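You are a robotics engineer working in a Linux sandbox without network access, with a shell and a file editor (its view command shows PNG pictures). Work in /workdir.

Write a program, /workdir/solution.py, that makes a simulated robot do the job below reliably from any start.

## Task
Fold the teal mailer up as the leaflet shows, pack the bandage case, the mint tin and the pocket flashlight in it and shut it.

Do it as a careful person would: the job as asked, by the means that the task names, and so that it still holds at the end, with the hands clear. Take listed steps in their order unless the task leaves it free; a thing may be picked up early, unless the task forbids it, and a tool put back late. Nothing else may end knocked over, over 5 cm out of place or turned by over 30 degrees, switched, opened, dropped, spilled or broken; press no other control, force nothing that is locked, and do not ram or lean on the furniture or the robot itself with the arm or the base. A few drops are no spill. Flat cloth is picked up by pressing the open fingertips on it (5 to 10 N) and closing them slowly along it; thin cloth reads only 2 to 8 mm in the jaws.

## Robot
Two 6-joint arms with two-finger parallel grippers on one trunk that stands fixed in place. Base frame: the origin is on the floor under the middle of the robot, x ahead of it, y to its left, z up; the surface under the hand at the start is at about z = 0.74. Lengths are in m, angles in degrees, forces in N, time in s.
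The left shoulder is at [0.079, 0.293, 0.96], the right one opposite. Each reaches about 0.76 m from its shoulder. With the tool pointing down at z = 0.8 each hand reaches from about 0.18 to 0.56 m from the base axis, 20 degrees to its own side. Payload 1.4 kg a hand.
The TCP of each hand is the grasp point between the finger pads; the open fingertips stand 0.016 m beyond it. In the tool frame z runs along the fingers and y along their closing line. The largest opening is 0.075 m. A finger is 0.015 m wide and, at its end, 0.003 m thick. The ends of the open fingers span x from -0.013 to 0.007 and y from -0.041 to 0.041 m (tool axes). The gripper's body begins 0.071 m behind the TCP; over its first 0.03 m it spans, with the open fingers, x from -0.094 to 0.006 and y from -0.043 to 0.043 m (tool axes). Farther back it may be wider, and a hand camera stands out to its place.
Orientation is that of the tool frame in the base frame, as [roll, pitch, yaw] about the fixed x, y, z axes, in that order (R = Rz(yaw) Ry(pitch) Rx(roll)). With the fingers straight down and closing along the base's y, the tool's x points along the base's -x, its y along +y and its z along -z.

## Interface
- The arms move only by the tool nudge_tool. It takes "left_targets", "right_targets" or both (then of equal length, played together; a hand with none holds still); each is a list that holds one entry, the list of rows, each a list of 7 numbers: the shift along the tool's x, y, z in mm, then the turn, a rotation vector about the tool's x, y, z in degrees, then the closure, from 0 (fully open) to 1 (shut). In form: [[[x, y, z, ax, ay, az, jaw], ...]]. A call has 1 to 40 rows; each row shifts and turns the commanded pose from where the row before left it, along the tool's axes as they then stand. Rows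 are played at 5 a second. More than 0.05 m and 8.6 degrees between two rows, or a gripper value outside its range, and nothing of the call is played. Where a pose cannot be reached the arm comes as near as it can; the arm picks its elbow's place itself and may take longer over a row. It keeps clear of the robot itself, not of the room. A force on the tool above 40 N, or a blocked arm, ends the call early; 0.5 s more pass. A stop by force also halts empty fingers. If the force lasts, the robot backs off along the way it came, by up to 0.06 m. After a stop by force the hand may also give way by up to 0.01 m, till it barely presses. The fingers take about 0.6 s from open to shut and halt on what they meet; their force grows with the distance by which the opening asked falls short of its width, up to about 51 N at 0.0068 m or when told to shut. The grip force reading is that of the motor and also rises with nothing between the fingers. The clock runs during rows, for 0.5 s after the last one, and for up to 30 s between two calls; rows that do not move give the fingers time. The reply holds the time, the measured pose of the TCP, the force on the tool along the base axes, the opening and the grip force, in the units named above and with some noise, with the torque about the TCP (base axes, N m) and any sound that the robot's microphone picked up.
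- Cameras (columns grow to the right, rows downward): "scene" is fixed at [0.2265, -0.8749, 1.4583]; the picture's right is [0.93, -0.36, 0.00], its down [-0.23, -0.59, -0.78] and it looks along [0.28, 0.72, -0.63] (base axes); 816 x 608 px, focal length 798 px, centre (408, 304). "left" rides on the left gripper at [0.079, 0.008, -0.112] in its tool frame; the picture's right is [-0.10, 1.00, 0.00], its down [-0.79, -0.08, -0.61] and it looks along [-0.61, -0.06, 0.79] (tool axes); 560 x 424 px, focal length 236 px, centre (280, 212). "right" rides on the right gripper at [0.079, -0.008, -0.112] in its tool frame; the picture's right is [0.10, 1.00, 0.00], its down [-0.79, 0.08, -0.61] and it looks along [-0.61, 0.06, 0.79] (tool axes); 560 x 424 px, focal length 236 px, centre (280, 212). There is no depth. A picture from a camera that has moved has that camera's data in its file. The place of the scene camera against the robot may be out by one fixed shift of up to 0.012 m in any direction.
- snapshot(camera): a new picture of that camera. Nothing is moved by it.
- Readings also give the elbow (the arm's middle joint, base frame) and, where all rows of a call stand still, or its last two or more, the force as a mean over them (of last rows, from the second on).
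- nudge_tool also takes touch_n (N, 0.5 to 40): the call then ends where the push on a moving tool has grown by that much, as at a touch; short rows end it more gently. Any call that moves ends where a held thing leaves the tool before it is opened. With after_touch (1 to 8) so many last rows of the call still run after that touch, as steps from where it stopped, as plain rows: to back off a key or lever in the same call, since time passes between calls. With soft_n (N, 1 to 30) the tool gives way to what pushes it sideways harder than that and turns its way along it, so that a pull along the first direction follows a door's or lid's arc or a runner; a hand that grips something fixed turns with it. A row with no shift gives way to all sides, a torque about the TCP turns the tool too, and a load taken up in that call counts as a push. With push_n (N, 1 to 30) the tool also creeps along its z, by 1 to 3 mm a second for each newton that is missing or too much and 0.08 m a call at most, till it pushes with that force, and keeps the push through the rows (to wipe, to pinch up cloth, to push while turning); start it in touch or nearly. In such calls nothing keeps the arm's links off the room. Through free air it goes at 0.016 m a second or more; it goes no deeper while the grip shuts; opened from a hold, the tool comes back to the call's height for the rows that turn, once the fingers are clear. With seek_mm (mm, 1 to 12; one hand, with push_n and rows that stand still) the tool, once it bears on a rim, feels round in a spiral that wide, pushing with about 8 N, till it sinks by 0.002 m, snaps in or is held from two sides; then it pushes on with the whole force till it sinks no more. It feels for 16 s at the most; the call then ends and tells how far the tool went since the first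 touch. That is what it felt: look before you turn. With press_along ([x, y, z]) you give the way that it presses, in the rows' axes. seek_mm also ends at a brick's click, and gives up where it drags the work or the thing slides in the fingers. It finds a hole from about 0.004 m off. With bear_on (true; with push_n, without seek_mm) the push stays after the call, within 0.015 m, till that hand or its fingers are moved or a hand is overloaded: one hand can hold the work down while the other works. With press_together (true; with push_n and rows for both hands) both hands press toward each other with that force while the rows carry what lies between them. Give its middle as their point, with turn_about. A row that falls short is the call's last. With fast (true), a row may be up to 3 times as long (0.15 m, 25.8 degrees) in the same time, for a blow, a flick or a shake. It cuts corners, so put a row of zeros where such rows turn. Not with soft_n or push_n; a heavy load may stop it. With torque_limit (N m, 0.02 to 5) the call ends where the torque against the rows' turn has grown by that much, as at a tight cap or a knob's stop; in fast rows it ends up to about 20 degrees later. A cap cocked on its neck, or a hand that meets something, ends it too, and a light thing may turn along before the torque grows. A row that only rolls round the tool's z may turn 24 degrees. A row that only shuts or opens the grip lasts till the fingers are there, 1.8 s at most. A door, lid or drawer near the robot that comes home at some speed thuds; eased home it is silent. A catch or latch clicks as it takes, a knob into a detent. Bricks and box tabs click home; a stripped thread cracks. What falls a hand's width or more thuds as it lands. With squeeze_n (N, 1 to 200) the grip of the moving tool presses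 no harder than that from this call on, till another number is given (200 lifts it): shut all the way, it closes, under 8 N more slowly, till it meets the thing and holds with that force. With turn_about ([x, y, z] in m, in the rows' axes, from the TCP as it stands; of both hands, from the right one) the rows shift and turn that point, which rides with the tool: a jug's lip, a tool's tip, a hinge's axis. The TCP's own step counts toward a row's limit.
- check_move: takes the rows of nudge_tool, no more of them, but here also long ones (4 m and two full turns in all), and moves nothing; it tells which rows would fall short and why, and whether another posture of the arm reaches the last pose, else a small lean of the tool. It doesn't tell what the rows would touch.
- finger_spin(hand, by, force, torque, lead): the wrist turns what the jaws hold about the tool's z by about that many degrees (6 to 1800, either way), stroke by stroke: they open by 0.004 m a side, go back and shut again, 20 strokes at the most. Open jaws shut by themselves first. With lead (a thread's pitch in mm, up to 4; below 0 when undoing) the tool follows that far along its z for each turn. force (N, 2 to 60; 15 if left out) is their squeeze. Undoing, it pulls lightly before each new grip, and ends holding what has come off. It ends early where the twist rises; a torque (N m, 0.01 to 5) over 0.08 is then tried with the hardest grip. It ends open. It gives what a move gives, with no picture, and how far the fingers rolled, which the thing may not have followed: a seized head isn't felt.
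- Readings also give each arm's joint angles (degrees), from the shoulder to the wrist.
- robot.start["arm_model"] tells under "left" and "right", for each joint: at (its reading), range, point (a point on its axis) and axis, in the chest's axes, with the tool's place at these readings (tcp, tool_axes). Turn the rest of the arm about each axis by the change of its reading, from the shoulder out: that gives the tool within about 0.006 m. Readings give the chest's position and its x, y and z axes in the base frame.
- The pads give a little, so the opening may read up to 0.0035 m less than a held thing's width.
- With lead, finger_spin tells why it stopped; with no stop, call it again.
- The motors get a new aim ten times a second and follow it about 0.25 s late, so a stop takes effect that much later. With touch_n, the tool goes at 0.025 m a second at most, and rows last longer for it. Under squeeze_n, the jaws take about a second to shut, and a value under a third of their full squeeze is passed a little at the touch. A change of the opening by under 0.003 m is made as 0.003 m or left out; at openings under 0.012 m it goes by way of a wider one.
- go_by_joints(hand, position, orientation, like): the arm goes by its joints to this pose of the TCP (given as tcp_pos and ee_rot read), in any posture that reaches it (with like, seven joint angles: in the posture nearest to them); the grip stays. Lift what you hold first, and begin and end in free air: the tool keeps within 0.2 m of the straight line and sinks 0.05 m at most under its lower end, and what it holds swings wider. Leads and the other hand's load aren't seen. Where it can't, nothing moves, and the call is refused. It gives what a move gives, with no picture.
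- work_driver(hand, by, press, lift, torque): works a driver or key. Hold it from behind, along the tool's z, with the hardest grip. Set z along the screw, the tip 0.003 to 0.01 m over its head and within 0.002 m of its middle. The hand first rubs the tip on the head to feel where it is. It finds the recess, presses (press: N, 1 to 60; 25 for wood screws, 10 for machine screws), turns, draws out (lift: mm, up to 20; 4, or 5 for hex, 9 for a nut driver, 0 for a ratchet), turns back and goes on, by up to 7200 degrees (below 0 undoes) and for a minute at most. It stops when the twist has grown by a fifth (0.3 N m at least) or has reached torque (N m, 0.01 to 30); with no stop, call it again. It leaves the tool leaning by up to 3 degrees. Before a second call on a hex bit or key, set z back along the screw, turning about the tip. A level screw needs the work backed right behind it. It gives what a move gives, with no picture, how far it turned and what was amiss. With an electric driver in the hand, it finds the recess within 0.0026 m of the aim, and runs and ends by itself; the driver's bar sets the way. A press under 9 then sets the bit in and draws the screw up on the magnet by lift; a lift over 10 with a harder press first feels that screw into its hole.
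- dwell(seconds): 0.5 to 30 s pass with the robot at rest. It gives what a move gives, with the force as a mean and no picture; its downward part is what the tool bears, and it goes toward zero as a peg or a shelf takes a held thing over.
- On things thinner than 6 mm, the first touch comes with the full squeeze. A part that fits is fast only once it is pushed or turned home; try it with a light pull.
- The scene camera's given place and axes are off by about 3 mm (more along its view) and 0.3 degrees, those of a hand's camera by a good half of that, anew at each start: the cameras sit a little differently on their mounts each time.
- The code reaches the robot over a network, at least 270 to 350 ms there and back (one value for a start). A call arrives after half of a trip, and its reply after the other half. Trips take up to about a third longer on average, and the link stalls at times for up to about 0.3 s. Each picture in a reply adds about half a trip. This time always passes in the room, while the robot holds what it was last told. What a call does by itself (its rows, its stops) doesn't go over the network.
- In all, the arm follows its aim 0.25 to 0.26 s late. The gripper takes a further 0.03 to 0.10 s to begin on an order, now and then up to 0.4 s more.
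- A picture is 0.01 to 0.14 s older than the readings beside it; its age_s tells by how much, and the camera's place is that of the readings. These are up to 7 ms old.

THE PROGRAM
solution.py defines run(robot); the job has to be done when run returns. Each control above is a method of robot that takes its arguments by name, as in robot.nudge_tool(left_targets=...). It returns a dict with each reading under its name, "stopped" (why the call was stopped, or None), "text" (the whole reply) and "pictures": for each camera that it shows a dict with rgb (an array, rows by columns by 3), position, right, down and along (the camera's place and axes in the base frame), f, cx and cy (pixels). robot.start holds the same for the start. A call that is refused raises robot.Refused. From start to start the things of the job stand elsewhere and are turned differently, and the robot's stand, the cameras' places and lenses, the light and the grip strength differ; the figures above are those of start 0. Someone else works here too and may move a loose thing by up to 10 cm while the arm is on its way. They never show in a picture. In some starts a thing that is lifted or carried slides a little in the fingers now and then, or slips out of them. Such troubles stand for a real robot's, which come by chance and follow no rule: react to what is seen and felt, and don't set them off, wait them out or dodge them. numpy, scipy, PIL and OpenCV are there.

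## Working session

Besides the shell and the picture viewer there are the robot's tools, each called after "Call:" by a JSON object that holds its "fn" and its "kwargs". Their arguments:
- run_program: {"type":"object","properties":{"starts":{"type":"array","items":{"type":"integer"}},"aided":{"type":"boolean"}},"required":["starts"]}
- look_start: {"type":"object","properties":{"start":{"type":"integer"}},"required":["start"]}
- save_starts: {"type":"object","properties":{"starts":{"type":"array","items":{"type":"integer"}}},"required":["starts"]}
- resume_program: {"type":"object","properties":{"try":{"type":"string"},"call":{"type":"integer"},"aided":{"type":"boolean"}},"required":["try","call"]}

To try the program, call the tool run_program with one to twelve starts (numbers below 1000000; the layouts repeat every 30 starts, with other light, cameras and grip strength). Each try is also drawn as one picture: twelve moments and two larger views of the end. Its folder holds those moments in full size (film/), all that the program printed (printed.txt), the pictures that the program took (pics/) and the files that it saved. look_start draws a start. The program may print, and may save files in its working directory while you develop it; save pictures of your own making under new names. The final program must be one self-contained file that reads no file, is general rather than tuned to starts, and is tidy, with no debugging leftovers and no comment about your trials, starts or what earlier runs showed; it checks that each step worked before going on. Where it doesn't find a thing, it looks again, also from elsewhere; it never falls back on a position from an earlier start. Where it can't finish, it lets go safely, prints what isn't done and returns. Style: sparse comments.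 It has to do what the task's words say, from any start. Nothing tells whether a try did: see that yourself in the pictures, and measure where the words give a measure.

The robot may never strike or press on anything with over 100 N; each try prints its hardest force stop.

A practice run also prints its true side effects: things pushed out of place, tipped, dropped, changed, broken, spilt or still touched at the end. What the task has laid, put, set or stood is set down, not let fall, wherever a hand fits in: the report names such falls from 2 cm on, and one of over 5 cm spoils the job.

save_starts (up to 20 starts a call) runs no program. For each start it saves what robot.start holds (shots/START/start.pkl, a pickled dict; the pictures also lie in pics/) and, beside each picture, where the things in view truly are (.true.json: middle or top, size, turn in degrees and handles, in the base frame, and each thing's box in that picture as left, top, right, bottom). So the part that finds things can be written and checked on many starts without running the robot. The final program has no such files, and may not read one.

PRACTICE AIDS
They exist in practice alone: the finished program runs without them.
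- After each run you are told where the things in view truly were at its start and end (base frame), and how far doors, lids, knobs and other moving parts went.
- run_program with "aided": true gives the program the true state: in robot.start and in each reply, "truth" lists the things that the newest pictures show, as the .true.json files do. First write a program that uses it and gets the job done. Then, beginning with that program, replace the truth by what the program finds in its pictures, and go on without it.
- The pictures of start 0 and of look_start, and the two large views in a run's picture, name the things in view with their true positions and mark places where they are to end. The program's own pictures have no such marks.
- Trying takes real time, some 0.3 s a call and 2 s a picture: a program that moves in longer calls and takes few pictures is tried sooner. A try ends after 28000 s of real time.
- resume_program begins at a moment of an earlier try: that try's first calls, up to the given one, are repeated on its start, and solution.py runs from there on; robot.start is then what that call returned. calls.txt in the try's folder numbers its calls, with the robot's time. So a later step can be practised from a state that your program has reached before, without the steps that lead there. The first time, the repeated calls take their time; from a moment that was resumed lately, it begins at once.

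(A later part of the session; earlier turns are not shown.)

```bash
cd /workdir; ls -R runs/004_start0; cat runs/004_start0/calls.txt | cut -c1-200; head -c 5000 runs/004_start0/printed.txt; echo; grep -o "'time_s[^,]*,\|'right_tcp_pos[^]]*]\|'right_ee_rot[^]]*]\|'right_contact_force[^]]*]\|'stopped': [^,]*,\|'pictures': [^}]*" runs/004_start0/printed.txt | paste -s -d' ' | sed "s/'stopped'/\n/g"
```

```text
runs/004_start0:
calls.txt
film
film.png
pics
printed.txt
solution.py

runs/004_start0/film:
00_0s.png
01_0s.png
02_6s.png
03_6s.png
04_14s.png
05_14s.png
06_16s.png
07_16s.png
08_22s.png
09_22s.png
10_25s.png
11_25s.png

runs/004_start0/pics:
000_left.json
000_left.png
000_right.json
000_right.png
000_scene.json
000_scene.png
012_right.json
012_right.png
013_scene.json
013_scene.png
1 0.9 s nudge_tool
2 2.1 s nudge_tool
3 3.3 s nudge_tool
4 4.6 s nudge_tool
5 5.8 s nudge_tool
6 7.0 s nudge_tool
7 8.2 s nudge_tool
8 13.8 s nudge_tool
9 15.2 s nudge_tool
10 15.5 s snapshot
11 15.9 s snapshot
12 17.5 s nudge_tool
13 18.9 s nudge_tool
14 20.4 s nudge_tool
15 21.8 s nudge_tool
16 23.2 s nudge_tool
17 23.5 s check_move
18 25.1 s nudge_tool
/workdir/runs/004_start0 3.13.15 (main, Aug  5 2026, 12:25:43) [GCC 15.3.0] ['.link', 'solution.py', 'printed.txt', 'pics']
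['Refused', 'start']
dict_keys(['stopped', 'text', 'time_s', 'left_tcp_pos', 'left_ee_rot', 'left_contact_force', 'left_wrist_torque', 'left_opening', 'left_gripper_force', 'left_joint angles', 'left_elbow', 'right_tcp_pos', 'right_ee_rot', 'right_contact_force', 'right_wrist_torque', 'right_opening', 'right_gripper_force', 'right_joint angles', 'right_elbow', 'chest position', 'chest axes', 'truth', 'pictures', 'arm_model'])
{'stopped': None, 'text': '..', 'time_s': 0.9, 'left_tcp_pos': [0.3543, 0.1701, 0.9518], 'left_ee_rot': [-180.0, -0.5, 179.8], 'left_contact_force': [-0.6, 0.2, -0.6], 'left_mean force': [-0.21, 0.14, -0.39], 'left_wrist_torque': [-0.02, 0.01, 0.01], 'left_opening': 0.075, 'left_gripper_force': 0.1, 'left_joint angles': [21.0, 20.5, 0.0, 86.8, 73.1, 89.8, 20.8], 'left_elbow': [0.165, 0.2599, 1.2071], 'right_tcp_pos': [0.3174, -0.0999, 0.9773], 'right_ee_rot': [179.6, -0.3, -179.7], 'right_contact_force': [-0.8, -0.8, 0.5], 'right_mean force': [-0.18, -0.08, 0.17], 'right_wrist_torque': [0.01, 0.04, -0.02], 'right_opening': 0.075, 'right_gripper_force': 0.0, 'right_joint angles': [33.4, 20.0, 0.0, 81.7, 78.4, 89.5, 33.1], 'right_elbow': [0.152, -0.239, 1.2078], "right joints allow a turn about the tool's z of": [80.0, -160.0], 'chest position': [-0.0001, -0.0, 0.96], 'chest axes': [[1.0, 0.0, 0.0], [0.0, 1.0, 0.0], [0.0, 0.0, 1.0]], 'truth': '..', 'pictures': []}
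time_s: 0.9
left_tcp_pos: [0.3543, 0.1701, 0.9518]
left_ee_rot: [-180.0, -0.5, 179.8]
left_contact_force: [-0.6, 0.2, -0.6]
left_mean force: [-0.21, 0.14, -0.39]
left_wrist_torque: [-0.02, 0.01, 0.01]
left_opening: 0.075
left_gripper_force: 0.1
left_joint angles: [21.0, 20.5, 0.0, 86.8, 73.1, 89.8, 20.8]
left_elbow: [0.165, 0.2599, 1.2071]
right_tcp_pos: [0.3174, -0.0999, 0.9773]
right_ee_rot: [179.6, -0.3, -179.7]
right_contact_force: [-0.8, -0.8, 0.5]
right_mean force: [-0.18, -0.08, 0.17]
right_wrist_torque: [0.01, 0.04, -0.02]
right_opening: 0.075
right_gripper_force: 0.0
right_joint angles: [33.4, 20.0, 0.0, 81.7, 78.4, 89.5, 33.1]
right_elbow: [0.152, -0.239, 1.2078]
right joints allow a turn about the tool's z of: [80.0, -160.0]
chest position: [-0.0001, -0.0, 0.96]
chest axes: [[1.0, 0.0, 0.0], [0.0, 1.0, 0.0], [0.0, 0.0, 1.0]]
[{'name': 'teal mailer', 'centre': [0.404, -0.029, 0.741], 'size': [0.206, 0.123, 0.003], 'yaw': -96.0, 'tilt': 0, 'foot_top_z': [0.74, 0.743]}, {'name': 'bandage case', 'centre': [0.353, 0.295, 0.748], 'size': [0.085, 0.052, 0.016], 'yaw': 60.0, 'tilt': 0, 'foot_top_z': [0.74, 0.756]}, {'name': 'teal mailer inside', 'top': [0.408, -0.029, 0.743], 'size': [0.162, 0.096], 'yaw': -96.0}, {'name': 'mint tin', 'centre': [0.558, 0.266, 0.748], 'size': [0.06, 0.042, 0.016], 'yaw': 144.0, 'tilt': 0, 'foot_top_z': [0.74, 0.756]}, {'name': 'pocket flashlight', 'centre': [0.424, -0.342, 0.748], 'size': [0.076, 0.028, 0.016], 'yaw': -22.0, 'tilt': 0, 'foot_top_z': [0.74, 0.756]}, {'name': 'teal mailer left front ear', 'centre': [0.323, 0.108, 0.741], 'handles': [[0.33, 0.13, 0.741]], 'moves': 'turns', 'axis': [0.99, -0.11, 0.0], 'pivot': [0.318, 0.081, 0.741], 'now': -0.0, 'shut_open': [90.0, 0.0]}, {'name': 'teal mailer left wall top', 'centre': [0.424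, 0.148, 0.741], 'moves': 'turns', 'axis': [0.99, -0.11, 0.0], 'pivot': [0.424, 0.144, 0.741], 'now': 0.0, 'shut_open': [90.0, 0.0]}, {'name': 'teal mailer left inner wall', 'centre': [0.428, 0.186, 0.741], 'handles': [[0.431, 0.213, 0.741]], 'moves': 'turns', 'axis': [0.99, -0.11, 0.0], 'pivot': [0.424, 0.151, 0.741], 'now': 0.0, 'shut_open': [90.0, 0.0]}, {'name': 'teal mailer left outer wall', 'centre': [0.42, 0.109, 0.741], 'moves': 'turns', 'axis': [0.99, -0.11, 0.0], 'pivot': [0.416, 0.074, 0.741], 'now': 0.0, 'shut_open': [90.0, 0.0]}, {'name': 'teal mailer right front ear', 'centre': [0.295, -0.145, 0.741], 'handles': [[0.297, -0.167, 0.741]], 'moves': 'turns', 'axis': [-0.99, 0.11, 0.0], 'pivot': [0.296, -0.118, 0.741], 'now': -0.0, 'shut_open': [90.0, 0.0]}, {'name': 'teal mailer front wall', 'centre': [0.308, -0.018, 0.741], 'moves': 'turns', 'axis': [0.11, 0.99, 0.0], 'pivot': [0.343, -0.022, 0.741], 'now': 0.0, 'shut_open': [90.0, 0.0]}, {'name': 'teal mailer right outer wall', 'centre': [0.389, -0.167, 0.741], 'moves': 'turns', 'axis': [-0.99, 0.11, 0.0], 'pivot': [0.393, -0.132, 0.741], 'now': 0.0, 'shut_open': [90.0, 0.0]}, {'name': 'teal mailer right wall top', 'centre': [0.385, -0.206, 0.741], 'moves': 'turns', 'axis': [-0.99, 0.11, 0.0], 'pivot': [0.385, -0.202, 0.741], 'now': 0.0, 'shut_open': [90.0, 0.0]}, {'name': 'teal mailer left back ear', 'centre': [0.513, 0.087, 0.741], 'handles': [[0.512, 0.109, 0.741]], 'moves': 'turns', 'axis': [0.99, -0.11, 0.0], 'pivot': [0.512, 0.059, 0.741], 'now': 0.0, 'shut_open': [90.0, 0.0]}, {'name': 'teal mailer right inner wall', 'centre': [0.38, -0.244, 0.741], 'handles': [[0.377
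'time_s', 'right_tcp_pos', 'right_ee_rot', 'right_contact_force', 'right_wrist_torque', 'right_opening', 'right_gripper_force', 'right_joint angles', 'right_elbow', 'chest position', 'chest axes', 'truth', 'pictures', 'arm_model'] 
: None, 'time_s': 0.9, 'right_tcp_pos': [0.3174, -0.0999, 0.9773] 'right_ee_rot': [179.6, -0.3, -179.7] 'right_contact_force': [-0.8, -0.8, 0.5] 'pictures': [] 
: None, 'time_s': 2.1, 'right_tcp_pos': [0.3171, -0.0992, 0.9397] 'right_ee_rot': [179.4, 0.0, -179.7] 'right_contact_force': [1.3, 1.4, 1.3] 'pictures': [] 
: None, 'time_s': 3.3, 'right_tcp_pos': [0.3181, -0.098, 0.9024] 'right_ee_rot': [179.1, 0.4, -179.7] 'right_contact_force': [0.0, 0.8, 1.5] 'pictures': [] 
: None, 'time_s': 4.6, 'right_tcp_pos': [0.3185, -0.098, 0.8628] 'right_ee_rot': [179.0, 0.5, -179.7] 'right_contact_force': [-0.7, -0.5, 1.4] 'pictures': [] 
: None, 'time_s': 5.8, 'right_tcp_pos': [0.3182, -0.0977, 0.8628] 'right_ee_rot': [179.0, 0.5, -179.7] 'right_contact_force': [0.4, 0.0, 1.1] 'pictures': [] 
: None, 'time_s': 7.0, 'right_tcp_pos': [0.3181, -0.0977, 0.8627] 'right_ee_rot': [179.1, 0.5, -179.7] 'right_contact_force': [0.0, 0.6, 0.7] 'pictures': [] 
: None, 'time_s': 8.2, 'right_tcp_pos': [0.3181, -0.0978, 0.8626] 'right_ee_rot': [179.1, 0.5, -179.7] 'right_contact_force': [0.1, 0.3, 1.0] 'pictures': [] 
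: "stopped in row 12 (right hand): the force on the tool changed by as much as was asked; the commanded pose now lies on the row's line, 'time_s': 13.8, 'right_tcp_pos': [0.3191, -0.0956, 0.7593] 'right_ee_rot': [179.1, 0.4, -179.7] 'right_contact_force': [-0.2, -0.4, 0.9] 'pictures': [] 
: None, 'time_s': 15.2, 'right_tcp_pos': [0.3191, -0.0956, 0.7593] 'right_ee_rot': [179.1, 0.4, -179.7] 'right_contact_force': [0.5, 0.5, 0.7] 'pictures': [] 
: None, 'pictures': ['right'] 
: None, 'pictures': ['scene'] 
: None, 'time_s': 17.5, 'right_tcp_pos': [0.3191, -0.0955, 0.7592] 'right_ee_rot': [179.1, 0.4, -179.7] 'right_contact_force': [-0.9, -0.4, 1.3] 'pictures': [] 
: None, 'time_s': 18.9, 'right_tcp_pos': [0.319, -0.0954, 0.7591] 'right_ee_rot': [179.1, 0.4, -179.7] 'right_contact_force': [0.0, -0.5, 1.7] 'pictures': [] 
: None, 'time_s': 20.4, 'right_tcp_pos': [0.3191, -0.0954, 0.7589] 'right_ee_rot': [179.1, 0.4, -179.7] 'right_contact_force': [-0.6, -1.4, 5.1] 'pictures': [] 
: None, 'time_s': 21.8, 'right_tcp_pos': [0.319, -0.0954, 0.7588] 'right_ee_rot': [179.1, 0.4, -179.7] 'right_contact_force': [-2.0, -1.3, 7.6] 'pictures': [] 
: None, 'time_s': 23.2, 'right_tcp_pos': [0.3189, -0.0953, 0.759] 'right_ee_rot': [179.1, 0.4, -179.7] 'right_contact_force': [-1.3, -2.5, 8.7] 'pictures': [] 
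: None, 'pictures': [] 
: None, 'time_s': 25.1, 'right_tcp_pos': [0.3147, -0.1009, 0.8566] 'right_ee_rot': [179.6, -0.4, -179.8] 'right_contact_force': [0.1, 0.1, -0.5] 'pictures': []
```

```bash
cd /workdir; grep -o "stopped in row[^\"]*" runs/004_start0/printed.txt | head -2 | cut -c1-600; python3 -c "
from PIL import Image
a=Image.open('runs/004_start0/pics/012_right.png').resize((840,636),Image.LANCZOS);b=Image.open('runs/004_start0/pics/013_scene.png')
W=Image.new('RGB',(840+816,636));W.paste(a,(0,0));W.paste(b,(840,0));W.save('tmp/a.png')"
```

```text
stopped in row 12 (right hand): the force on the tool changed by as much as was asked; the commanded pose now lies on the row's line, as far along as the tool got
stopped in row 12 (right hand)': 
```

View /workdir/tmp/a.png

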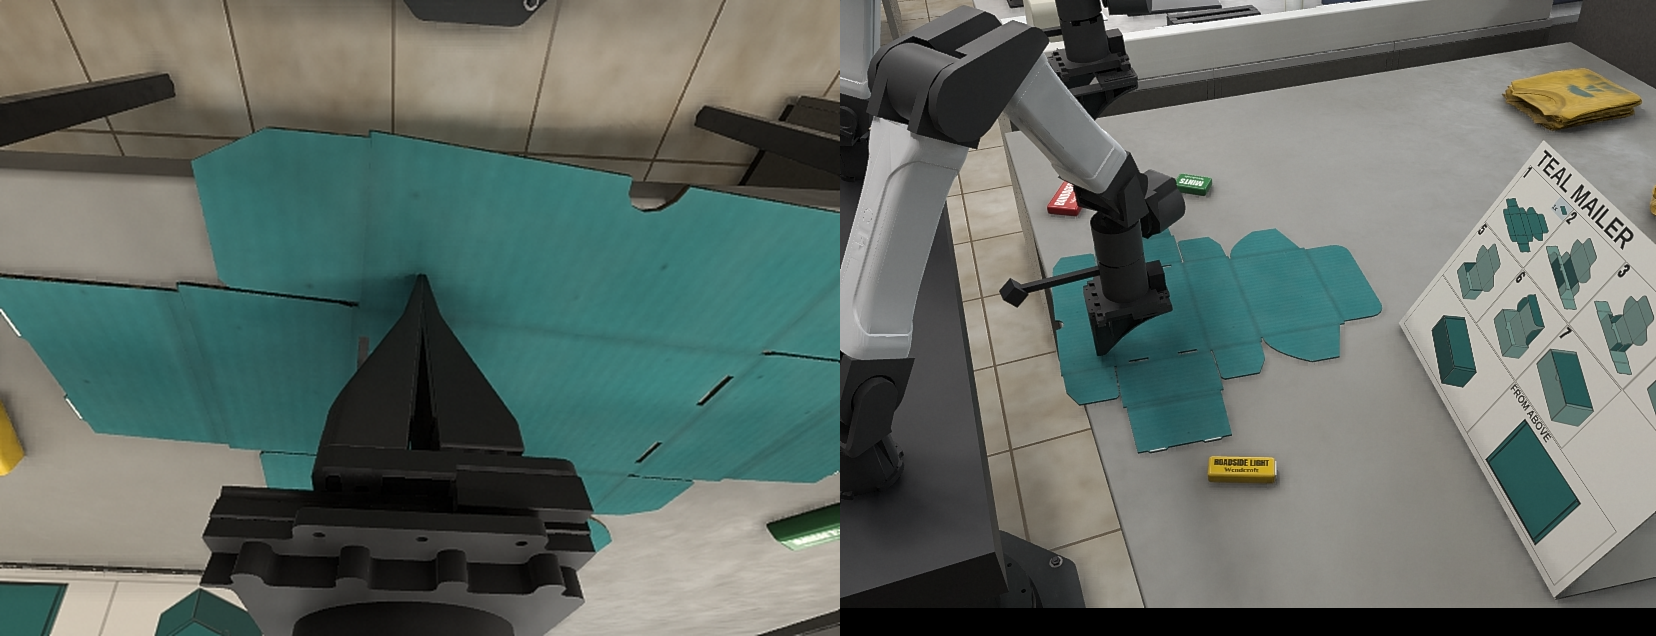

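```bash
mkdir -p /workdir/dev; cd /workdir
cat > dev/lib0.py <<'E'
import numpy as np, pickle, json
from scipy.spatial.transform import Rotation as Rot
def rv(v): return Rot.from_rotvec(np.radians(v)).as_matrix()
def logR(R): return np.degrees(Rot.from_matrix(R).as_rotvec())
def Rx(a): return rv([a,0,0])
def Ry(a): return rv([0,a,0])
def Rz(a): return rv([0,0,a])
def V(*a): return np.array(a,float)
DOWN=np.diag([-1.,1,-1])
class Kin:
    def __init__(s,m,chest=V(0,0,960)):
        k=[0,1,3,4,5,6]
        s.at=np.array(m['at'])[k]; s.ax=np.array(m['axis'])[k]; s.ax/=np.linalg.norm(s.ax,axis=1)[:,None]
        s.pt=np.array(m['point'])[k]*1000+chest; s.lim=np.array(m['range'])[k]
        s.p0=np.array(m['tcp'])*1000+chest
        s.R0=Rot.from_matrix(np.array(m['tool_axes']).T).as_matrix()
    def fk(s,q,full=False):
        R=np.eye(3);t=np.zeros(3);A=[];P=[]
        for a,p,d in zip(s.ax,s.pt,np.radians(q-s.at)):
            A.append(R@a);P.append(R@p+t)
            K=np.array([[0,-a[2],a[1]],[a[2],0,-a[0]],[-a[1],a[0],0]])
            Q=np.eye(3)+np.sin(d)*K+(1-np.cos(d))*K@K
            t=t+R@(p-Q@p);R=R@Q
        p=R@s.p0+t
        if full: return p,R@s.R0,np.array(A),np.array(P)
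        return p,R@s.R0
    def jac(s,q):
        p,R,A,P=s.fk(q,True)
        return p,R,np.vstack([np.cross(A,p-P).T*np.pi/180,A.T])
    def ik(s,p,R,q=None,n=40,clip=True):
        q=(s.at if q is None else q).copy()
        W=np.array([1,1,1,3,3,3.])
        for i in range(n):
            pp,RR,J=s.jac(q)
            e=np.r_[p-pp,logR(R@RR.T)]*W
            if np.abs(e).max()<.02: break
            J=J*W[:,None]
            d=np.linalg.solve(J.T@J+.02*np.eye(6),J.T@e)
            q=q+d*min(1,20/np.abs(d).max())
            if clip: q=np.clip(q,s.lim[:,0],s.lim[:,1])
        return q,np.linalg.norm(e)
class Bot:
    def __init__(s,robot,state=None):
        s.r=robot; s.last=robot.start; s.f=open('log.txt','a'); s.rec=[]
        s.model=robot.start.get('arm_model') or pickle.load(open('/workdir/shots/0/start.pkl','rb'))['arm_model']
        s.kin={h:Kin(s.model[h]) for h in('left','right')}
        s.cmd={h:[*s.pose(h),1-s.last[h+'_opening']/.075] for h in('left','right')}
        s.T={}; s.take(robot.start)
    def log(s,*a):
        print(*[np.round(x,1).tolist() if isinstance(x,np.ndarray) else round(float(x),2) if isinstance(x,float) else x for x in a],file=s.f,flush=True)
    def take(s,r):
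        if 'left_tcp_pos' in r: s.last=r
        s.fresh={t['name'].replace('teal mailer ',''):t for t in r.get('truth') or []}
        s.T.update(s.fresh)
        return r
    def pose(s,h): return np.array(s.last[h+'_tcp_pos'])*1000,Rot.from_euler('xyz',s.last[h+'_ee_rot'],degrees=True).as_matrix()
    def q(s,h): return np.array(s.last[h+'_joint angles'])[[0,1,3,4,5,6]]
    def force(s,h): return np.array(s.last.get(h+'_mean force',s.last[h+'_contact_force']))
    def move(s,left=None,right=None,step=25,ang=8,hold=0,**kw):
        """left/right: list of (p,R,jaw) waypoints (None keeps)"""
        P={h:w for h,w in(('left',left),('right',right)) if w}
        n=max(len(w) for w in P.values())
        cur={h:list(s.cmd[h]) for h in P}; rows={h:[] for h in P}; tr={h:[] for h in P}
        for i in range(n):
            tg={}
            for h,w in P.items():
                t=list(w[min(i,len(w)-1)])+[None]*3
                tg[h]=[cur[h][k] if t[k] is None else t[k] for k in range(3)]
            m=max(max(1,int(np.ceil(max(np.linalg.norm(tg[h][0]-cur[h][0])/step,np.linalg.norm(logR(cur[h][1].T@tg[h][1]))/ang)-1e-6))) for h in P)
            for h in P:
                p0,R0,j0=cur[h];p1,R1,j1=tg[h];w=logR(R0.T@R1);pp,RR=p0,R0
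                for k in range(1,m+1):
                    p=p0+(p1-p0)*k/m;R=R0@rv(w*k/m)
                    j=float(np.clip(j0+(j1-j0)*k/m,0,1))
                    rows[h].append([*map(float,RR.T@(p-pp)),*map(float,w/m),j]);pp,RR=p,R
                    tr[h].append([p,R,j])
                cur[h]=tg[h]
        for h in P:
            rows[h]+=[[0.]*6+[rows[h][-1][6]]]*hold; tr[h]+=[tr[h][-1]]*hold
        N=len(next(iter(rows.values())))
        for a in range(0,N,40):
            r=s.take(s.r.nudge_tool(**{h+'_targets':[rows[h][a:a+40]] for h in P},**kw))
            if r['stopped']:
                s.log('STOP',r['stopped'][:200])
                for h in P:
                    p,R=s.pose(h)
                    pts=[s.cmd[h]]+tr[h][a:a+40];best=None
                    for u,v in zip(pts,pts[1:]):
                        d=v[0]-u[0];t=np.clip((p-u[0])@d/max(d@d,1e-9),0,1);c=u[0]+t*d
                        e=np.linalg.norm(c-p)
                        if best is None or e<best[0]: best=(e,[c,u[1]@rv(logR(u[1].T@v[1])*t),v[2]])
                    s.cmd[h]=best[1]
                break
            for h in P: s.cmd[h]=list(tr[h][min(a+40,N)-1])
        s.rec.append({h:(s.cmd[h],s.pose(h),s.q(h),s.force(h)) for h in P})
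        return r
    def settle(s,h,p,R=None,tol=1.2,n=4):
        for i in range(n):
            pp,RR=s.pose(h);e=p-pp
            if np.linalg.norm(e)<tol: break
            s.move(**{h:[(s.cmd[h][0]+e,None if R is None else rv(logR(R@RR.T)*.7)@s.cmd[h][1])]})
    def snap(s,c): return s.take(s.r.snapshot(camera=c))['pictures'][c]
    def box(s):
        m=s.T['teal mailer']; return np.array(m['centre'])*1000*V(1,1,0)+V(0,0,740),Rz(m['yaw'])
    def ang(s):
        ab=lambda n:''.join(w[0] for w in n.split()).upper()
        m=s.T['teal mailer']
        return f"box{m['centre']} y{m['yaw']} t{m['tilt']} "+' '.join(f"{ab(n)}={t['now']:.0f}" for n,t in sorted(s.fresh.items()) if 'now' in t and abs(t['now'])>.5)
    def save(s): pickle.dump(s.rec,open('rec.pkl','wb'))
E
cat > tmp/reach.py <<'E'
import sys; sys.path.insert(0,'/workdir/dev')
from lib0 import *
d=pickle.load(open('/workdir/shots/0/start.pkl','rb'))
k=Kin(d['arm_model']['right'])
print(k.fk(V(33.8, 36.7,110.1, 32.3, 89.5, 33.5)))
for q in [V(0,0,90,0,90,0)]:
    p,R,A,P=k.fk(q,True); print(np.round(p),np.round(R,2),np.round(A,2),np.round(P,1),sep='\n')
for name,R in [('down',DOWN),('fwd30',Ry(-30)@DOWN),('fwd60',Ry(-60)@DOWN),('back30',Ry(30)@DOWN),('toleft45',Rx(45)@DOWN),('toright45',Rx(-45)@DOWN),('toleft70',Rx(70)@DOWN)]:
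    print(name,np.round(R[:,2],2))
    for y in range(300,-501,-100):
        print('%5d'%y,''.join('#' if k.ik(V(x,y,760),R,V(np.degrees(np.arctan2(y+300,x-60)),40,100,20,90,0))[1]<1 else '.' for x in range(150,800,25)))
E
python3 tmp/reach.py
```

```text
(array([319.25945813, -95.48566113, 758.88714905]), array([[-0.99995308, -0.0052902 ,  0.0081145 ],
       [-0.00515976,  0.99985847,  0.01601271],
       [-0.00819806,  0.01597009, -0.99983886]]))
[ 565. -300. 1240.]
[[-0. -0.  1.]
 [ 0.  1.  0.]
 [-1.  0. -0.]]
[[ 0.  0.  1.]
 [-0.  1.  0.]
 [-0.  1.  0.]
 [-0.  1. -0.]
 [-0. -0. -1.]
 [ 1.  0. -0.]]
[[  60.  -300.   919.1]
 [  80.  -300.   960. ]
 [  80.  -300.  1224. ]
 [ 325.  -300.  1284. ]
 [ 399.  -300.1 1323.5]
 [ 434.3 -300.  1283.9]]
down [ 0.  0. -1.]
  300 ..........................
  200 ###.......................
  100 #########.................
    0 #############.............
 -100 ###############...........
 -200 ################..........
 -300 #################.........
 -400 ################..........
 -500 ###############...........
fwd30 [ 0.5   0.   -0.87]
  300 ..........................
  200 ########..................
  100 ###############...........
    0 ##################........
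 -100 ####################......
 -200 .####################.....
 -300 ....##################....
 -400 .####################.....
 -500 ####################......
fwd60 [ 0.87  0.   -0.5 ]
  300 ..........................
  200 ##############............
  100 ###################.......
    0 ######################....
 -100 ########################..
 -200 .#.....##################.
 -300 .........#################
 -400 .#.....##################.
 -500 ########################..
back30 [-0.5   0.   -0.87]
  300 ..........................
  200 ..........................
  100 #####.....................
    0 ########..................
 -100 ##########................
 -200 ###########...............
 -300 ###########...............
 -400 ###########...............
 -500 ##########................
toleft45 [ 0.    0.71 -0.71]
  300 ########..................
  200 ############..............
  100 ###############...........
    0 ################..........
 -100 #################.........
 -200 #################.........
 -300 ###############...........
 -400 #############.............
 -500 #########.................
toright45 [ 0.   -0.71 -0.71]
  300 ..........................
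  200 ..........................
  100 ..........................
    0 ..........................
 -100 #########.................
 -200 #############.............
 -300 ###############...........
 -400 #################.........
 -500 #################.........
toleft70 [ 0.    0.94 -0.34]
  300 ###########...............
  200 ##############............
  100 .###############..........
    0 ...##############.........
 -100 .################.........
 -200 ################..........
 -300 ############..............
 -400 #####.....................
 -500 ..........................
```

```bash
cd /workdir; cat > solution.py <<'E'
import sys; sys.path.insert(0,'/workdir/dev')
from lib0 import *
def frame(z,y):
    z=z/np.linalg.norm(z); y=y-z*(y@z); y/=np.linalg.norm(y); return np.stack([np.cross(y,z),y,z],1)
def run(robot):
    b=Bot(robot); o,B=b.box()
    W=lambda *p:o+B@V(*p)
    def tip(p,R,j=1,side=0): return (p-R@V(0,side*(1-j)*37.5,16),R,j)
    RL=Ry(-10)@DOWN
    b.move(left=[tip(W(-40,0,120),RL),tip(W(-40,0,15),RL)],right=[tip(W(180,-96,120),DOWN)]*2)
    b.move(left=[tip(W(-40,0,-12),RL)],step=5); b.log('hold',b.force('left'),b.pose('left')[0])
    def lift(name,hinge,out,L,tilt,j,side,inset=5,amax=100):
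        hinge=V(*hinge);out=V(*out);up=V(0,0,1)
        z=B@(-out*np.sin(np.radians(tilt))-up*np.cos(np.radians(tilt)))
        R=frame(z,B@(-out))
        P=lambda r,h:tip(W(*(hinge+out*r+up*h)),R,j,side)
        b.move(right=[P(L+15,80),P(L+15,10)])
        b.move(right=[P(L+15,-6)],step=4); b.log(name,'down',b.force('right'),B.T@(b.pose('right')[0]+b.pose('right')[1]@V(0,side*(1-j)*37.5,16)-o))
        b.snap('right')
        for r,h in [(L-inset,-4),(L-inset-3,-2)]+[((L-inset-3)*np.cos(a),(L-inset-3)*np.sin(a)) for a in np.radians([5,10,20,40,60,80,amax])]:
            b.move(right=[P(r,h)],step=5)
            b.log(round(r),round(h),b.force('right'),B.T@(b.pose('right')[0]+b.pose('right')[1]@V(0,side*(1-j)*37.5,16)-o),b.ang())
        b.snap('right');b.snap('scene')
        b.move(right=[P(L*.7,L*.9),P(L+15,100)]);b.log('after',b.ang())
    lift('rfe',(100,-92,0),(1,0,0),58,20,1,0)
    lift('rbe',(100,92,0),(1,0,0),58,35,0,-1)
    lift('riw',(181,0,0),(1,0,0),70,35,0,-1)
    b.snap('scene');b.log(b.ang());b.save()
E
```

```text
(no output)
```

Call:
{"fn": "run_program", "kwargs": {"starts": [5], "aided": true}}

```text
start 5: the program ran to its end; ended at 71 s after 48 calls; force stops 0; side effects: welcome box is still touched; picture: runs/005_start5/film.png
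truly, at the start (base frame, m): teal mailer middle [0.352, 0.007, 0.741], turned -99.0 degrees; bandage case middle [0.259, 0.272, 0.748], turned 116.0 degrees; teal mailer inside top [0.356, 0.006, 0.743], turned -99.0 degrees; mint tin middle [0.608, 0.246, 0.748], turned -155.0 degrees; pocket flashlight middle [0.355, -0.313, 0.748], turned 157.0 degrees; teal mailer left inner wall middle [0.387, 0.22, 0.741], turned to 0.0 degrees (shut 90.0, open 0.0); teal mailer left wall top middle [0.381, 0.182, 0.741], turned to 0.0 degrees (shut 90.0, open 0.0); teal mailer left outer wall middle [0.374, 0.144, 0.741], turned to 0.0 degrees (shut 90.0, open 0.0); teal mailer left front ear middle [0.278, 0.148, 0.741], turned to -0.0 degrees (shut 90.0, open 0.0); teal mailer right front ear middle [0.237, -0.104, 0.741], turned to -0.0 degrees (shut 90.0, open 0.0); teal mailer left back ear middle [0.467, 0.117, 0.741], turned to 0.0 degrees (shut 90.0, open 0.0); teal mailer right outer wall middle [0.33, -0.13, 0.741], turned to 0.0 degrees (shut 90.0, open 0.0); teal mailer front wall middle [0.257, 0.022, 0.741], turned to 0.0 degrees (shut 90.0, open 0.0); teal mailer right wall top middle [0.324, -0.169, 0.741], turned to 0.0 degrees (shut 90.0, open 0.0); teal mailer right inner wall middle [0.317, -0.206, 0.741], turned to 0.0 degrees (shut 90.0, open 0.0); teal mailer right back ear middle [0.426, -0.134, 0.741], turned to 0.0 degrees (shut 90.0, open 0.0)
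truly, at the end (base frame, m): teal mailer middle [0.352, 0.007, 0.741], turned -99.0 degrees; bandage case middle [0.259, 0.272, 0.748], turned 116.0 degrees; teal mailer inside top [0.356, 0.006, 0.743], turned -99.0 degrees; mint tin middle [0.608, 0.246, 0.748], turned -155.0 degrees; pocket flashlight middle [0.355, -0.313, 0.748], turned 157.0 degrees; teal mailer front wall middle [0.257, 0.022, 0.741], turned to 0.0 degrees (shut 90.0, open 0.0); teal mailer back wall middle [0.448, -0.009, 0.741], turned to -0.0 degrees (shut 90.0, open 0.0); teal mailer left outer wall middle [0.375, 0.144, 0.741], turned to 0.0 degrees (shut 90.0, open 0.0); teal mailer left front ear middle [0.278, 0.148, 0.741], turned to -0.0 degrees (shut 90.0, open 0.0); teal mailer left back ear middle [0.467, 0.117, 0.741], turned to 0.0 degrees (shut 90.0, open 0.0); teal mailer left wall top middle [0.381, 0.182, 0.741], turned to -0.0 degrees (shut 90.0, open 0.0); teal mailer right inner wall middle [0.317, -0.207, 0.741], turned to 0.0 degrees (shut 90.0, open 0.0); teal mailer right wall top middle [0.324, -0.169, 0.741], turned to -0.0 degrees (shut 90.0, open 0.0); teal mailer right outer wall middle [0.33, -0.13, 0.741], turned to -0.0 degrees (shut 90.0, open 0.0); teal mailer right front ear middle [0.237, -0.104, 0.741], turned to 0.0 degrees (shut 90.0, open 0.0); teal mailer right back ear middle [0.426, -0.135, 0.741], turned to 0.0 degrees (shut 90.0, open 0.0)
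truly, parts that move: teal mailer left inner wall turns from 90 (shut) to 0 (open) degrees: 0 at the start, 0 to 0 on the way, 0 at the end; teal mailer left wall top turns from 90 (shut) to 0 (open) degrees: 0 at the start, 0 to 0 on the way, -0 at the end; teal mailer left outer wall turns from 90 (shut) to 0 (open) degrees: 0 at the start, 0 to 0 on the way, 0 at the end; teal mailer left front ear turns from 90 (shut) to 0 (open) degrees: -0 at the start, -0 to -0 on the way, -0 at the end; teal mailer right front ear turns from 90 (shut) to 0 (open) degrees: -0 at the start, -0 to -0 on the way, 0 at the end; teal mailer left back ear turns from 90 (shut) to 0 (open) degrees: 0 at the start, 0 to 0 on the way, 0 at the end; teal mailer right outer wall turns from 90 (shut) to 0 (open) degrees: 0 at the start, 0 to 0 on the way, -0 at the end; teal mailer front wall turns from 90 (shut) to 0 (open) degrees: 0 at the start, 0 to 0 on the way, 0 at the end
```

```bash
cd /workdir; d=$(ls -d runs/* | tail -1); cat $d/log.txt; ls $d/pics | grep png
```

```text
hold [-1.7, 1.4, 5.4] [357.0, 44.2, 757.7]
rfe down [1.0, 0.8, 0.8] [172.4, -88.4, 13.1]
53 -4 [-1.0, -0.3, 1.0] [156.6, -94.1, 13.4] box[0.352, 0.007, 0.741] y-99.0 t0 
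50 -2 [-1.7, -0.2, -0.1] [153.3, -94.4, 14.8] box[0.352, 0.007, 0.741] y-99.0 t0 
50 4 [-0.6, -1.5, -2.0] [154.2, -94.8, 19.3] box[0.352, 0.007, 0.741] y-99.0 t0 
49 9 [0.3, -1.2, -0.8] [152.0, -95.3, 23.9] box[0.352, 0.007, 0.741] y-99.0 t0 
47 17 [-0.4, -0.8, -2.7] [149.6, -95.8, 31.8] box[0.352, 0.007, 0.741] y-99.0 t0 
38 32 [-1.1, -2.0, -0.4] [140.7, -95.8, 47.5] box[0.352, 0.007, 0.741] y-99.0 t0 
25 43 [0.1, -0.6, -0.9] [128.5, -95.4, 58.0] box[0.352, 0.007, 0.741] y-99.0 t0 
9 49 [-0.8, -1.1, 0.4] [109.9, -92.5, 68.2] box[0.352, 0.007, 0.741] y-99.0 t0 
-9 49 [-0.5, -0.1, 0.1] [92.8, -92.8, 68.4] box[0.352, 0.007, 0.741] y-99.0 t0 
after box[0.352, 0.007, 0.741] y-99.0 t0 
rbe down [0.1, -0.2, 1.1] [173.2, 96.1, 17.5]
53 -4 [-0.9, -0.2, 0.6] [156.5, 90.6, 17.3] box[0.352, 0.007, 0.741] y-99.0 t0 
50 -2 [-2.2, -0.9, 1.6] [153.0, 90.3, 17.7] box[0.352, 0.007, 0.741] y-99.0 t0 
50 4 [-2.1, 0.0, -0.6] [152.2, 89.4, 18.2] box[0.352, 0.007, 0.741] y-99.0 t0 
49 9 [-0.8, -0.2, -1.1] [152.8, 87.9, 18.9] box[0.352, 0.007, 0.741] y-99.0 t0 
47 17 [0.1, -0.7, -1.1] [150.5, 88.4, 27.2] box[0.352, 0.007, 0.741] y-99.0 t0 
38 32 [-0.9, 0.8, -1.5] [140.8, 87.7, 42.6] box[0.352, 0.007, 0.741] y-99.0 t0 
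25 43 [-0.4, -0.3, -1.0] [127.3, 88.5, 53.6] box[0.352, 0.007, 0.741] y-99.0 t0 
9 49 [-0.9, 0.4, -1.0] [111.4, 89.8, 61.0] box[0.352, 0.007, 0.741] y-99.0 t0 
-9 49 [-1.1, 0.7, 0.0] [94.3, 89.1, 67.6] box[0.352, 0.007, 0.741] y-99.0 t0 
after box[0.352, 0.007, 0.741] y-99.0 t0 
riw down [0.1, 0.6, 1.6] [268.3, 3.7, 15.1]
65 -4 [1.7, 0.2, -0.2] [249.0, 1.9, 14.0] box[0.352, 0.007, 0.741] y-99.0 t0 
62 -2 [0.7, -0.1, -0.3] [245.7, 0.7, 14.3] box[0.352, 0.007, 0.741] y-99.0 t0 
62 5 [0.6, -0.5, -1.3] [245.3, 0.3, 20.0] box[0.352, 0.007, 0.741] y-99.0 t0 
61 11 [0.1, -0.2, -1.4] [245.1, -1.3, 24.4] box[0.352, 0.007, 0.741] y-99.0 t0 
58 21 [-0.7, -0.9, -2.6] [241.8, -3.6, 34.4] box[0.352, 0.007, 0.741] y-99.0 t0 
47 40 [0.6, 0.1, -2.1] [230.8, -2.4, 52.1] box[0.352, 0.007, 0.741] y-99.0 t0 
31 54 [0.5, 0.2, -1.6] [213.1, -3.1, 66.7] box[0.352, 0.007, 0.741] y-99.0 t0 
11 61 [-1.0, -0.3, -1.2] [193.6, -4.5, 75.4] box[0.352, 0.007, 0.741] y-99.0 t0 
-11 61 [-1.0, -0.2, 0.1] [172.7, -5.3, 78.3] box[0.352, 0.007, 0.741] y-99.0 t0 
after box[0.352, 0.007, 0.741] y-99.0 t0 
box[0.352, 0.007, 0.741] y-99.0 t0 
000_left.png
000_right.png
000_scene.png
006_right.png
019_right.png
020_scene.png
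025_right.png
038_right.png
039_scene.png
044_right.png
056_right.png
057_scene.png
059_scene.png
```

```bash
cd /workdir; cat > tmp/rec.py <<'E'
import sys,glob; sys.path.insert(0,'/workdir/dev')
from lib0 import *
d=sorted(glob.glob('/workdir/runs/*'))[-1]
rec=pickle.load(open(d+'/rec.pkl','rb'))
for i,r in enumerate(rec[:int(sys.argv[1])]):
    for h,(c,m,q,f) in r.items():
        print(i,h[0],np.round(c[0]),np.round(m[0]-c[0],1),np.round(logR(m[1]@c[1].T),1),q)
E
python3 tmp/rec.py 18; python3 -c "
import pickle
d=pickle.load(open('shots/5/start.pkl','rb'));print(d['text'])"
```

```text
0 l [355.  47. 771.] [ 1.4 -1.6  6.2] [-0.8 -0.1 -0.3] [ 39.1  38.3 100.6  32.7  95.7  38.5]
0 r [ 229. -156.  876.] [-0.9  1.7 -1.4] [-0.1  0.6 -0.4] [ 34.3   2.7 126.8  51.1  89.8  34.7]
1 l [355.  47. 744.] [ 1.5 -2.3 13.9] [-0.8 -0.1 -0.2] [ 39.2  40.9 101.4  29.3  95.7  38.5]
2 r [ 233. -155.  765.] [3.6 0.3 3.2] [-0.5 -0.5 -0.2] [ 21.7  14.2 149.3   5.7  73.6  32.4]
3 r [ 233. -155.  749.] [ 3.5  0.2 19.2] [-0.6 -0.5 -0.2] [ 21.7  14.2 149.3   5.7  73.6  32.4]
4 r [ 236. -135.  751.] [-2.5 -3.2 17.5] [-0.2  0.2  0. ] [ 25.3  15.1 148.1   5.5  73.6  35.9]
5 r [ 237. -132.  753.] [-2.8 -2.9 16.8] [0.  0.2 0.1] [ 25.9  15.1 147.9   5.5  73.6  36.5]
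6 r [ 237. -132.  759.] [-3.3 -3.8 15. ] [-0.1  0.5  0.1] [ 25.9  14.  147.5   7.3  73.5  36.5]
7 r [ 237. -131.  764.] [-3.5 -2.2 15.2] [-0.   0.5  0.1] [ 26.2  12.9 147.1   8.5  73.5  36.9]
8 r [ 237. -129.  772.] [-4.  -2.  14.7] [-0.   0.6  0.1] [ 26.8  11.2 146.4  11.   73.6  37.4]
9 r [ 239. -121.  787.] [-3.9 -1.8 15.3] [0.2 0.6 0.1] [ 28.4   8.6 144.3  15.2  73.8  39.1]
10 r [ 241. -107.  798.] [-3.7 -2.9 14.7] [0.1 0.7 0.2] [ 30.6   7.8 141.7  17.9  74.2  41.3]
11 r [243. -91. 804.] [-0.7 -1.3 18.9] [ 0.7 -0.2  0.2] [ 33.4   7.8 138.6  19.3  74.9  44.1]
12 r [246. -74. 804.] [-1.  -1.5 19.1] [0.5 0.  0.2] [ 36.   10.1 135.9  19.4  75.6  46.8]
13 r [ 233. -155.  855.] [-1.5 -2.3 14.1] [-0.7  0.3 -0.3] [ 21.5  -6.6 139.7  37.   73.4  32.3]
14 r [ 419. -157.  785.] [ 2.8 -0.8 22.7] [-0.6 -0.5 -0.1] [  6.2  36.8 104.7  27.8  57.   18.3]
15 r [ 419. -157.  769.] [ 3.7 -0.5 23.3] [-0.6 -0.5 -0. ] [  6.3  39.  105.   25.1  57.   18.3]
16 r [ 422. -137.  771.] [-2.  -3.1 21.2] [-0.2  0.   0.2] [  8.6  39.2 105.   24.   57.   20.9]
17 r [ 423. -134.  773.] [-2.2 -2.6 19.7] [-0.1  0.1  0.2] [  9.1  39.3 104.7  24.   57.   21.5]
time_s: 0.0
left_tcp_pos: [0.3776, 0.2283, 0.9531]
left_ee_rot: [179.8, -1.1, 179.9]
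left_contact_force: [-0.7, 0.3, 0.2]
left_wrist_torque: [0.0, 0.0, 0.03]
left_opening: 0.075
left_gripper_force: 0.0
left_joint angles: [11.2, 22.5, 0.0, 83.9, 74.7, 90.0, 11.1]
left_elbow: [0.1788, 0.276, 1.2041]
right_tcp_pos: [0.2565, -0.0885, 0.9923]
right_ee_rot: [179.4, -0.2, -179.7]
right_contact_force: [0.6, -1.2, -1.3]
right_wrist_torque: [0.0, 0.01, 0.0]
right_opening: 0.075
right_gripper_force: 0.1
right_joint angles: [41.0, 10.3, 0.0, 90.5, 78.8, 89.4, 40.8]
right_elbow: [0.1109, -0.2561, 1.2201]
chest position: [-0.0, 0.0, 0.96]
chest axes: [[1.0, -0.0004, 0.0], [0.0004, 1.0, 0.0], [0.0, 0.0, 1.0]]
```

```bash
cd /workdir; python3 - <<'E'
s=open('dev/lib0.py').read()
s=s.replace("""        if 'left_tcp_pos' in r: s.last=r
""","""        if 'left_tcp_pos' in r: s.last=r
        for k,v in r.items():
            if k not in('stopped','text','time_s','truth','pictures','arm_model') and not k.startswith(('left_','right_','chest')) and 'joints allow' not in k: s.log('EXTRA',k,str(v)[:250])
""")
open('dev/lib0.py','w').write(s)
E
cat > solution.py <<'E'
import sys; sys.path.insert(0,'/workdir/dev')
from lib0 import *
def frame(z,y):
    z=z/np.linalg.norm(z); y=y-z*(y@z); y/=np.linalg.norm(y); return np.stack([np.cross(y,z),y,z],1)
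def run(robot):
    b=Bot(robot); o,B=b.box()
    W=lambda *p:o+B@V(*p)
    def tip(p,R,j=1,side=0): return (p-R@V(0,side*(1-j)*37.5,16),R,j)
    RL=Ry(-10)@DOWN
    b.move(left=[tip(W(-40,0,120),RL),tip(W(-40,0,15),RL)],right=[tip(W(180,-96,120),DOWN)]*2)
    hinge=V(100,-92,0);out=V(1,0,0);up=V(0,0,1);tilt=20;L=58
    z=B@(-out*np.sin(np.radians(tilt))-up*np.cos(np.radians(tilt)))
    R=frame(z,B@(-out))
    P=lambda r,h:tip(W(*(hinge+out*r+up*h)),R,1,0)
    b.move(right=[P(L+15,80),P(L+15,10)])
    r=robot.check_move(right_targets=[[[0,0,4,0,0,0,1]]*4]); b.log(r['text'])
    r=b.move(right=[P(L+15,-6)],step=4); b.log(r['text'])
    b.snap('scene');b.save()
E
```

```text
(no output)
```

Call:
{"fn": "run_program", "kwargs": {"starts": [5], "aided": true}}

```text
start 5: the program ran to its end; ended at 8 s after 5 calls; force stops 0; side effects: none; picture: runs/006_start5/film.png
truly, at the start (base frame, m): teal mailer middle [0.352, 0.007, 0.741], turned -99.0 degrees; bandage case middle [0.259, 0.272, 0.748], turned 116.0 degrees; teal mailer inside top [0.356, 0.006, 0.743], turned -99.0 degrees; mint tin middle [0.608, 0.246, 0.748], turned -155.0 degrees; pocket flashlight middle [0.355, -0.313, 0.748], turned 157.0 degrees; teal mailer left inner wall middle [0.387, 0.22, 0.741], turned to 0.0 degrees (shut 90.0, open 0.0); teal mailer left wall top middle [0.381, 0.182, 0.741], turned to 0.0 degrees (shut 90.0, open 0.0); teal mailer left outer wall middle [0.374, 0.144, 0.741], turned to 0.0 degrees (shut 90.0, open 0.0); teal mailer left front ear middle [0.278, 0.148, 0.741], turned to -0.0 degrees (shut 90.0, open 0.0); teal mailer right front ear middle [0.237, -0.104, 0.741], turned to -0.0 degrees (shut 90.0, open 0.0); teal mailer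 left back ear middle [0.467, 0.117, 0.741], turned to 0.0 degrees (shut 90.0, open 0.0); teal mailer right outer wall middle [0.33, -0.13, 0.741], turned to 0.0 degrees (shut 90.0, open 0.0); teal mailer front wall middle [0.257, 0.022, 0.741], turned to 0.0 degrees (shut 90.0, open 0.0); teal mailer right wall top middle [0.324, -0.169, 0.741], turned to 0.0 degrees (shut 90.0, open 0.0); teal mailer right inner wall middle [0.317, -0.206, 0.741], turned to 0.0 degrees (shut 90.0, open 0.0); teal mailer right back ear middle [0.426, -0.134, 0.741], turned to 0.0 degrees (shut 90.0, open 0.0)
truly, at the end (base frame, m): teal mailer middle [0.352, 0.007, 0.741], turned -99.0 degrees; bandage case middle [0.259, 0.272, 0.748], turned 116.0 degrees; teal mailer inside top [0.356, 0.006, 0.743], turned -99.0 degrees; mint tin middle [0.608, 0.246, 0.748], turned -155.0 degrees; pocket flashlight middle [0.355, -0.313, 0.748], turned 157.0 degrees; teal mailer right front ear middle [0.237, -0.104, 0.741], turned to -0.0 degrees (shut 90.0, open 0.0); teal mailer right wall top middle [0.324, -0.169, 0.741], turned to 0.0 degrees (shut 90.0, open 0.0); teal mailer right inner wall middle [0.317, -0.206, 0.741], turned to 0.0 degrees (shut 90.0, open 0.0); teal mailer right outer wall middle [0.33, -0.13, 0.741], turned to 0.0 degrees (shut 90.0, open 0.0); teal mailer front wall middle [0.257, 0.022, 0.741], turned to 0.0 degrees (shut 90.0, open 0.0); teal mailer back wall middle [0.448, -0.009, 0.741], turned to -0.0 degrees (shut 90.0, open 0.0); teal mailer left outer wall middle [0.374, 0.144, 0.741], turned to 0.0 degrees (shut 90.0, open 0.0); teal mailer left front ear middle [0.278, 0.148, 0.741], turned to -0.0 degrees (shut 90.0, open 0.0); teal mailer left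 back ear middle [0.467, 0.117, 0.741], turned to 0.0 degrees (shut 90.0, open 0.0); teal mailer left wall top middle [0.381, 0.182, 0.741], turned to 0.0 degrees (shut 90.0, open 0.0); teal mailer right back ear middle [0.426, -0.134, 0.741], turned to 0.0 degrees (shut 90.0, open 0.0)
truly, parts that move: teal mailer left inner wall turns from 90 (shut) to 0 (open) degrees: 0 at the start, 0 to 0 on the way, 0 at the end; teal mailer left wall top turns from 90 (shut) to 0 (open) degrees: 0 at the start, 0 to 0 on the way, 0 at the end; teal mailer left outer wall turns from 90 (shut) to 0 (open) degrees: 0 at the start, 0 to 0 on the way, 0 at the end; teal mailer left front ear turns from 90 (shut) to 0 (open) degrees: -0 at the start, -0 to -0 on the way, -0 at the end; teal mailer right front ear turns from 90 (shut) to 0 (open) degrees: -0 at the start, -0 to -0 on the way, -0 at the end; teal mailer left back ear turns from 90 (shut) to 0 (open) degrees: 0 at the start, 0 to 0 on the way, 0 at the end; teal mailer right outer wall turns from 90 (shut) to 0 (open) degrees: 0 at the start, 0 to 0 on the way, 0 at the end; teal mailer front wall turns from 90 (shut) to 0 (open) degrees: 0 at the start, 0 to 0 on the way, 0 at the end
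```

```bash
cd /workdir; d=$(ls -d runs/* | tail -1); cat $d/log.txt; ls $d/pics | grep png; cp $(ls $d/pics/*scene.png | tail -1) tmp/a.png
```

```text
right hand would fall short: row 1, 2, 3, 4 (row 1: the arm would meet the robot's body; short by 0.004 m and 0.0 degrees; no clear posture reaches the last pose from here; it does with the tool turned by [-9.0, 12.0, 4.0] degrees about the base axes)
EXTRA right hand out of reach, approached as far as the arm can row 1 (row 1: the arm would meet the robot's body; short by 0.004 m and 0.0 degrees)
time_s: 7.0
left_tcp_pos: [0.357, 0.0443, 0.7762]
left_ee_rot: [-179.3, 10.2, 179.8]
left_contact_force: [-0.4, 0.3, 1.0]
left_wrist_torque: [-0.01, 0.07, -0.02]
left_opening: 0.0
left_gripper_force: 39.8
left_joint angles: [39.2, 38.5, 0.0, 100.5, 32.6, 95.9, 38.5]
left_elbow: [0.2029, 0.1839, 1.1669]
right_tcp_pos: [0.2355, -0.1561, 0.7679]
right_ee_rot: [160.3, 0.7, 170.7]
right_contact_force: [-0.5, 0.5, 2.0]
right_wrist_torque: [-0.02, 0.03, -0.01]
right_opening: 0.0
right_gripper_force: 35.7
right_joint angles: [21.5, 13.9, 0.0, 149.9, 5.2, 73.6, 32.3]
right_elbow: [0.1381, -0.269, 1.2157]
right hand out of reach, approached as far as the arm can: row 1 (row 1: the arm would meet the robot's body; short by 0.004 m and 0.0 degrees)
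right joints allow a turn about the tool's z of: [90.0, 0.0]
chest position: [-0.0, 0.0, 0.96]
chest axes: [[1.0, 0.0, 0.0], [0.0, 1.0, 0.0], [0.0, 0.0, 1.0]]
EXTRA taken 
000_left.png
000_right.png
000_scene.png
006_scene.png
```

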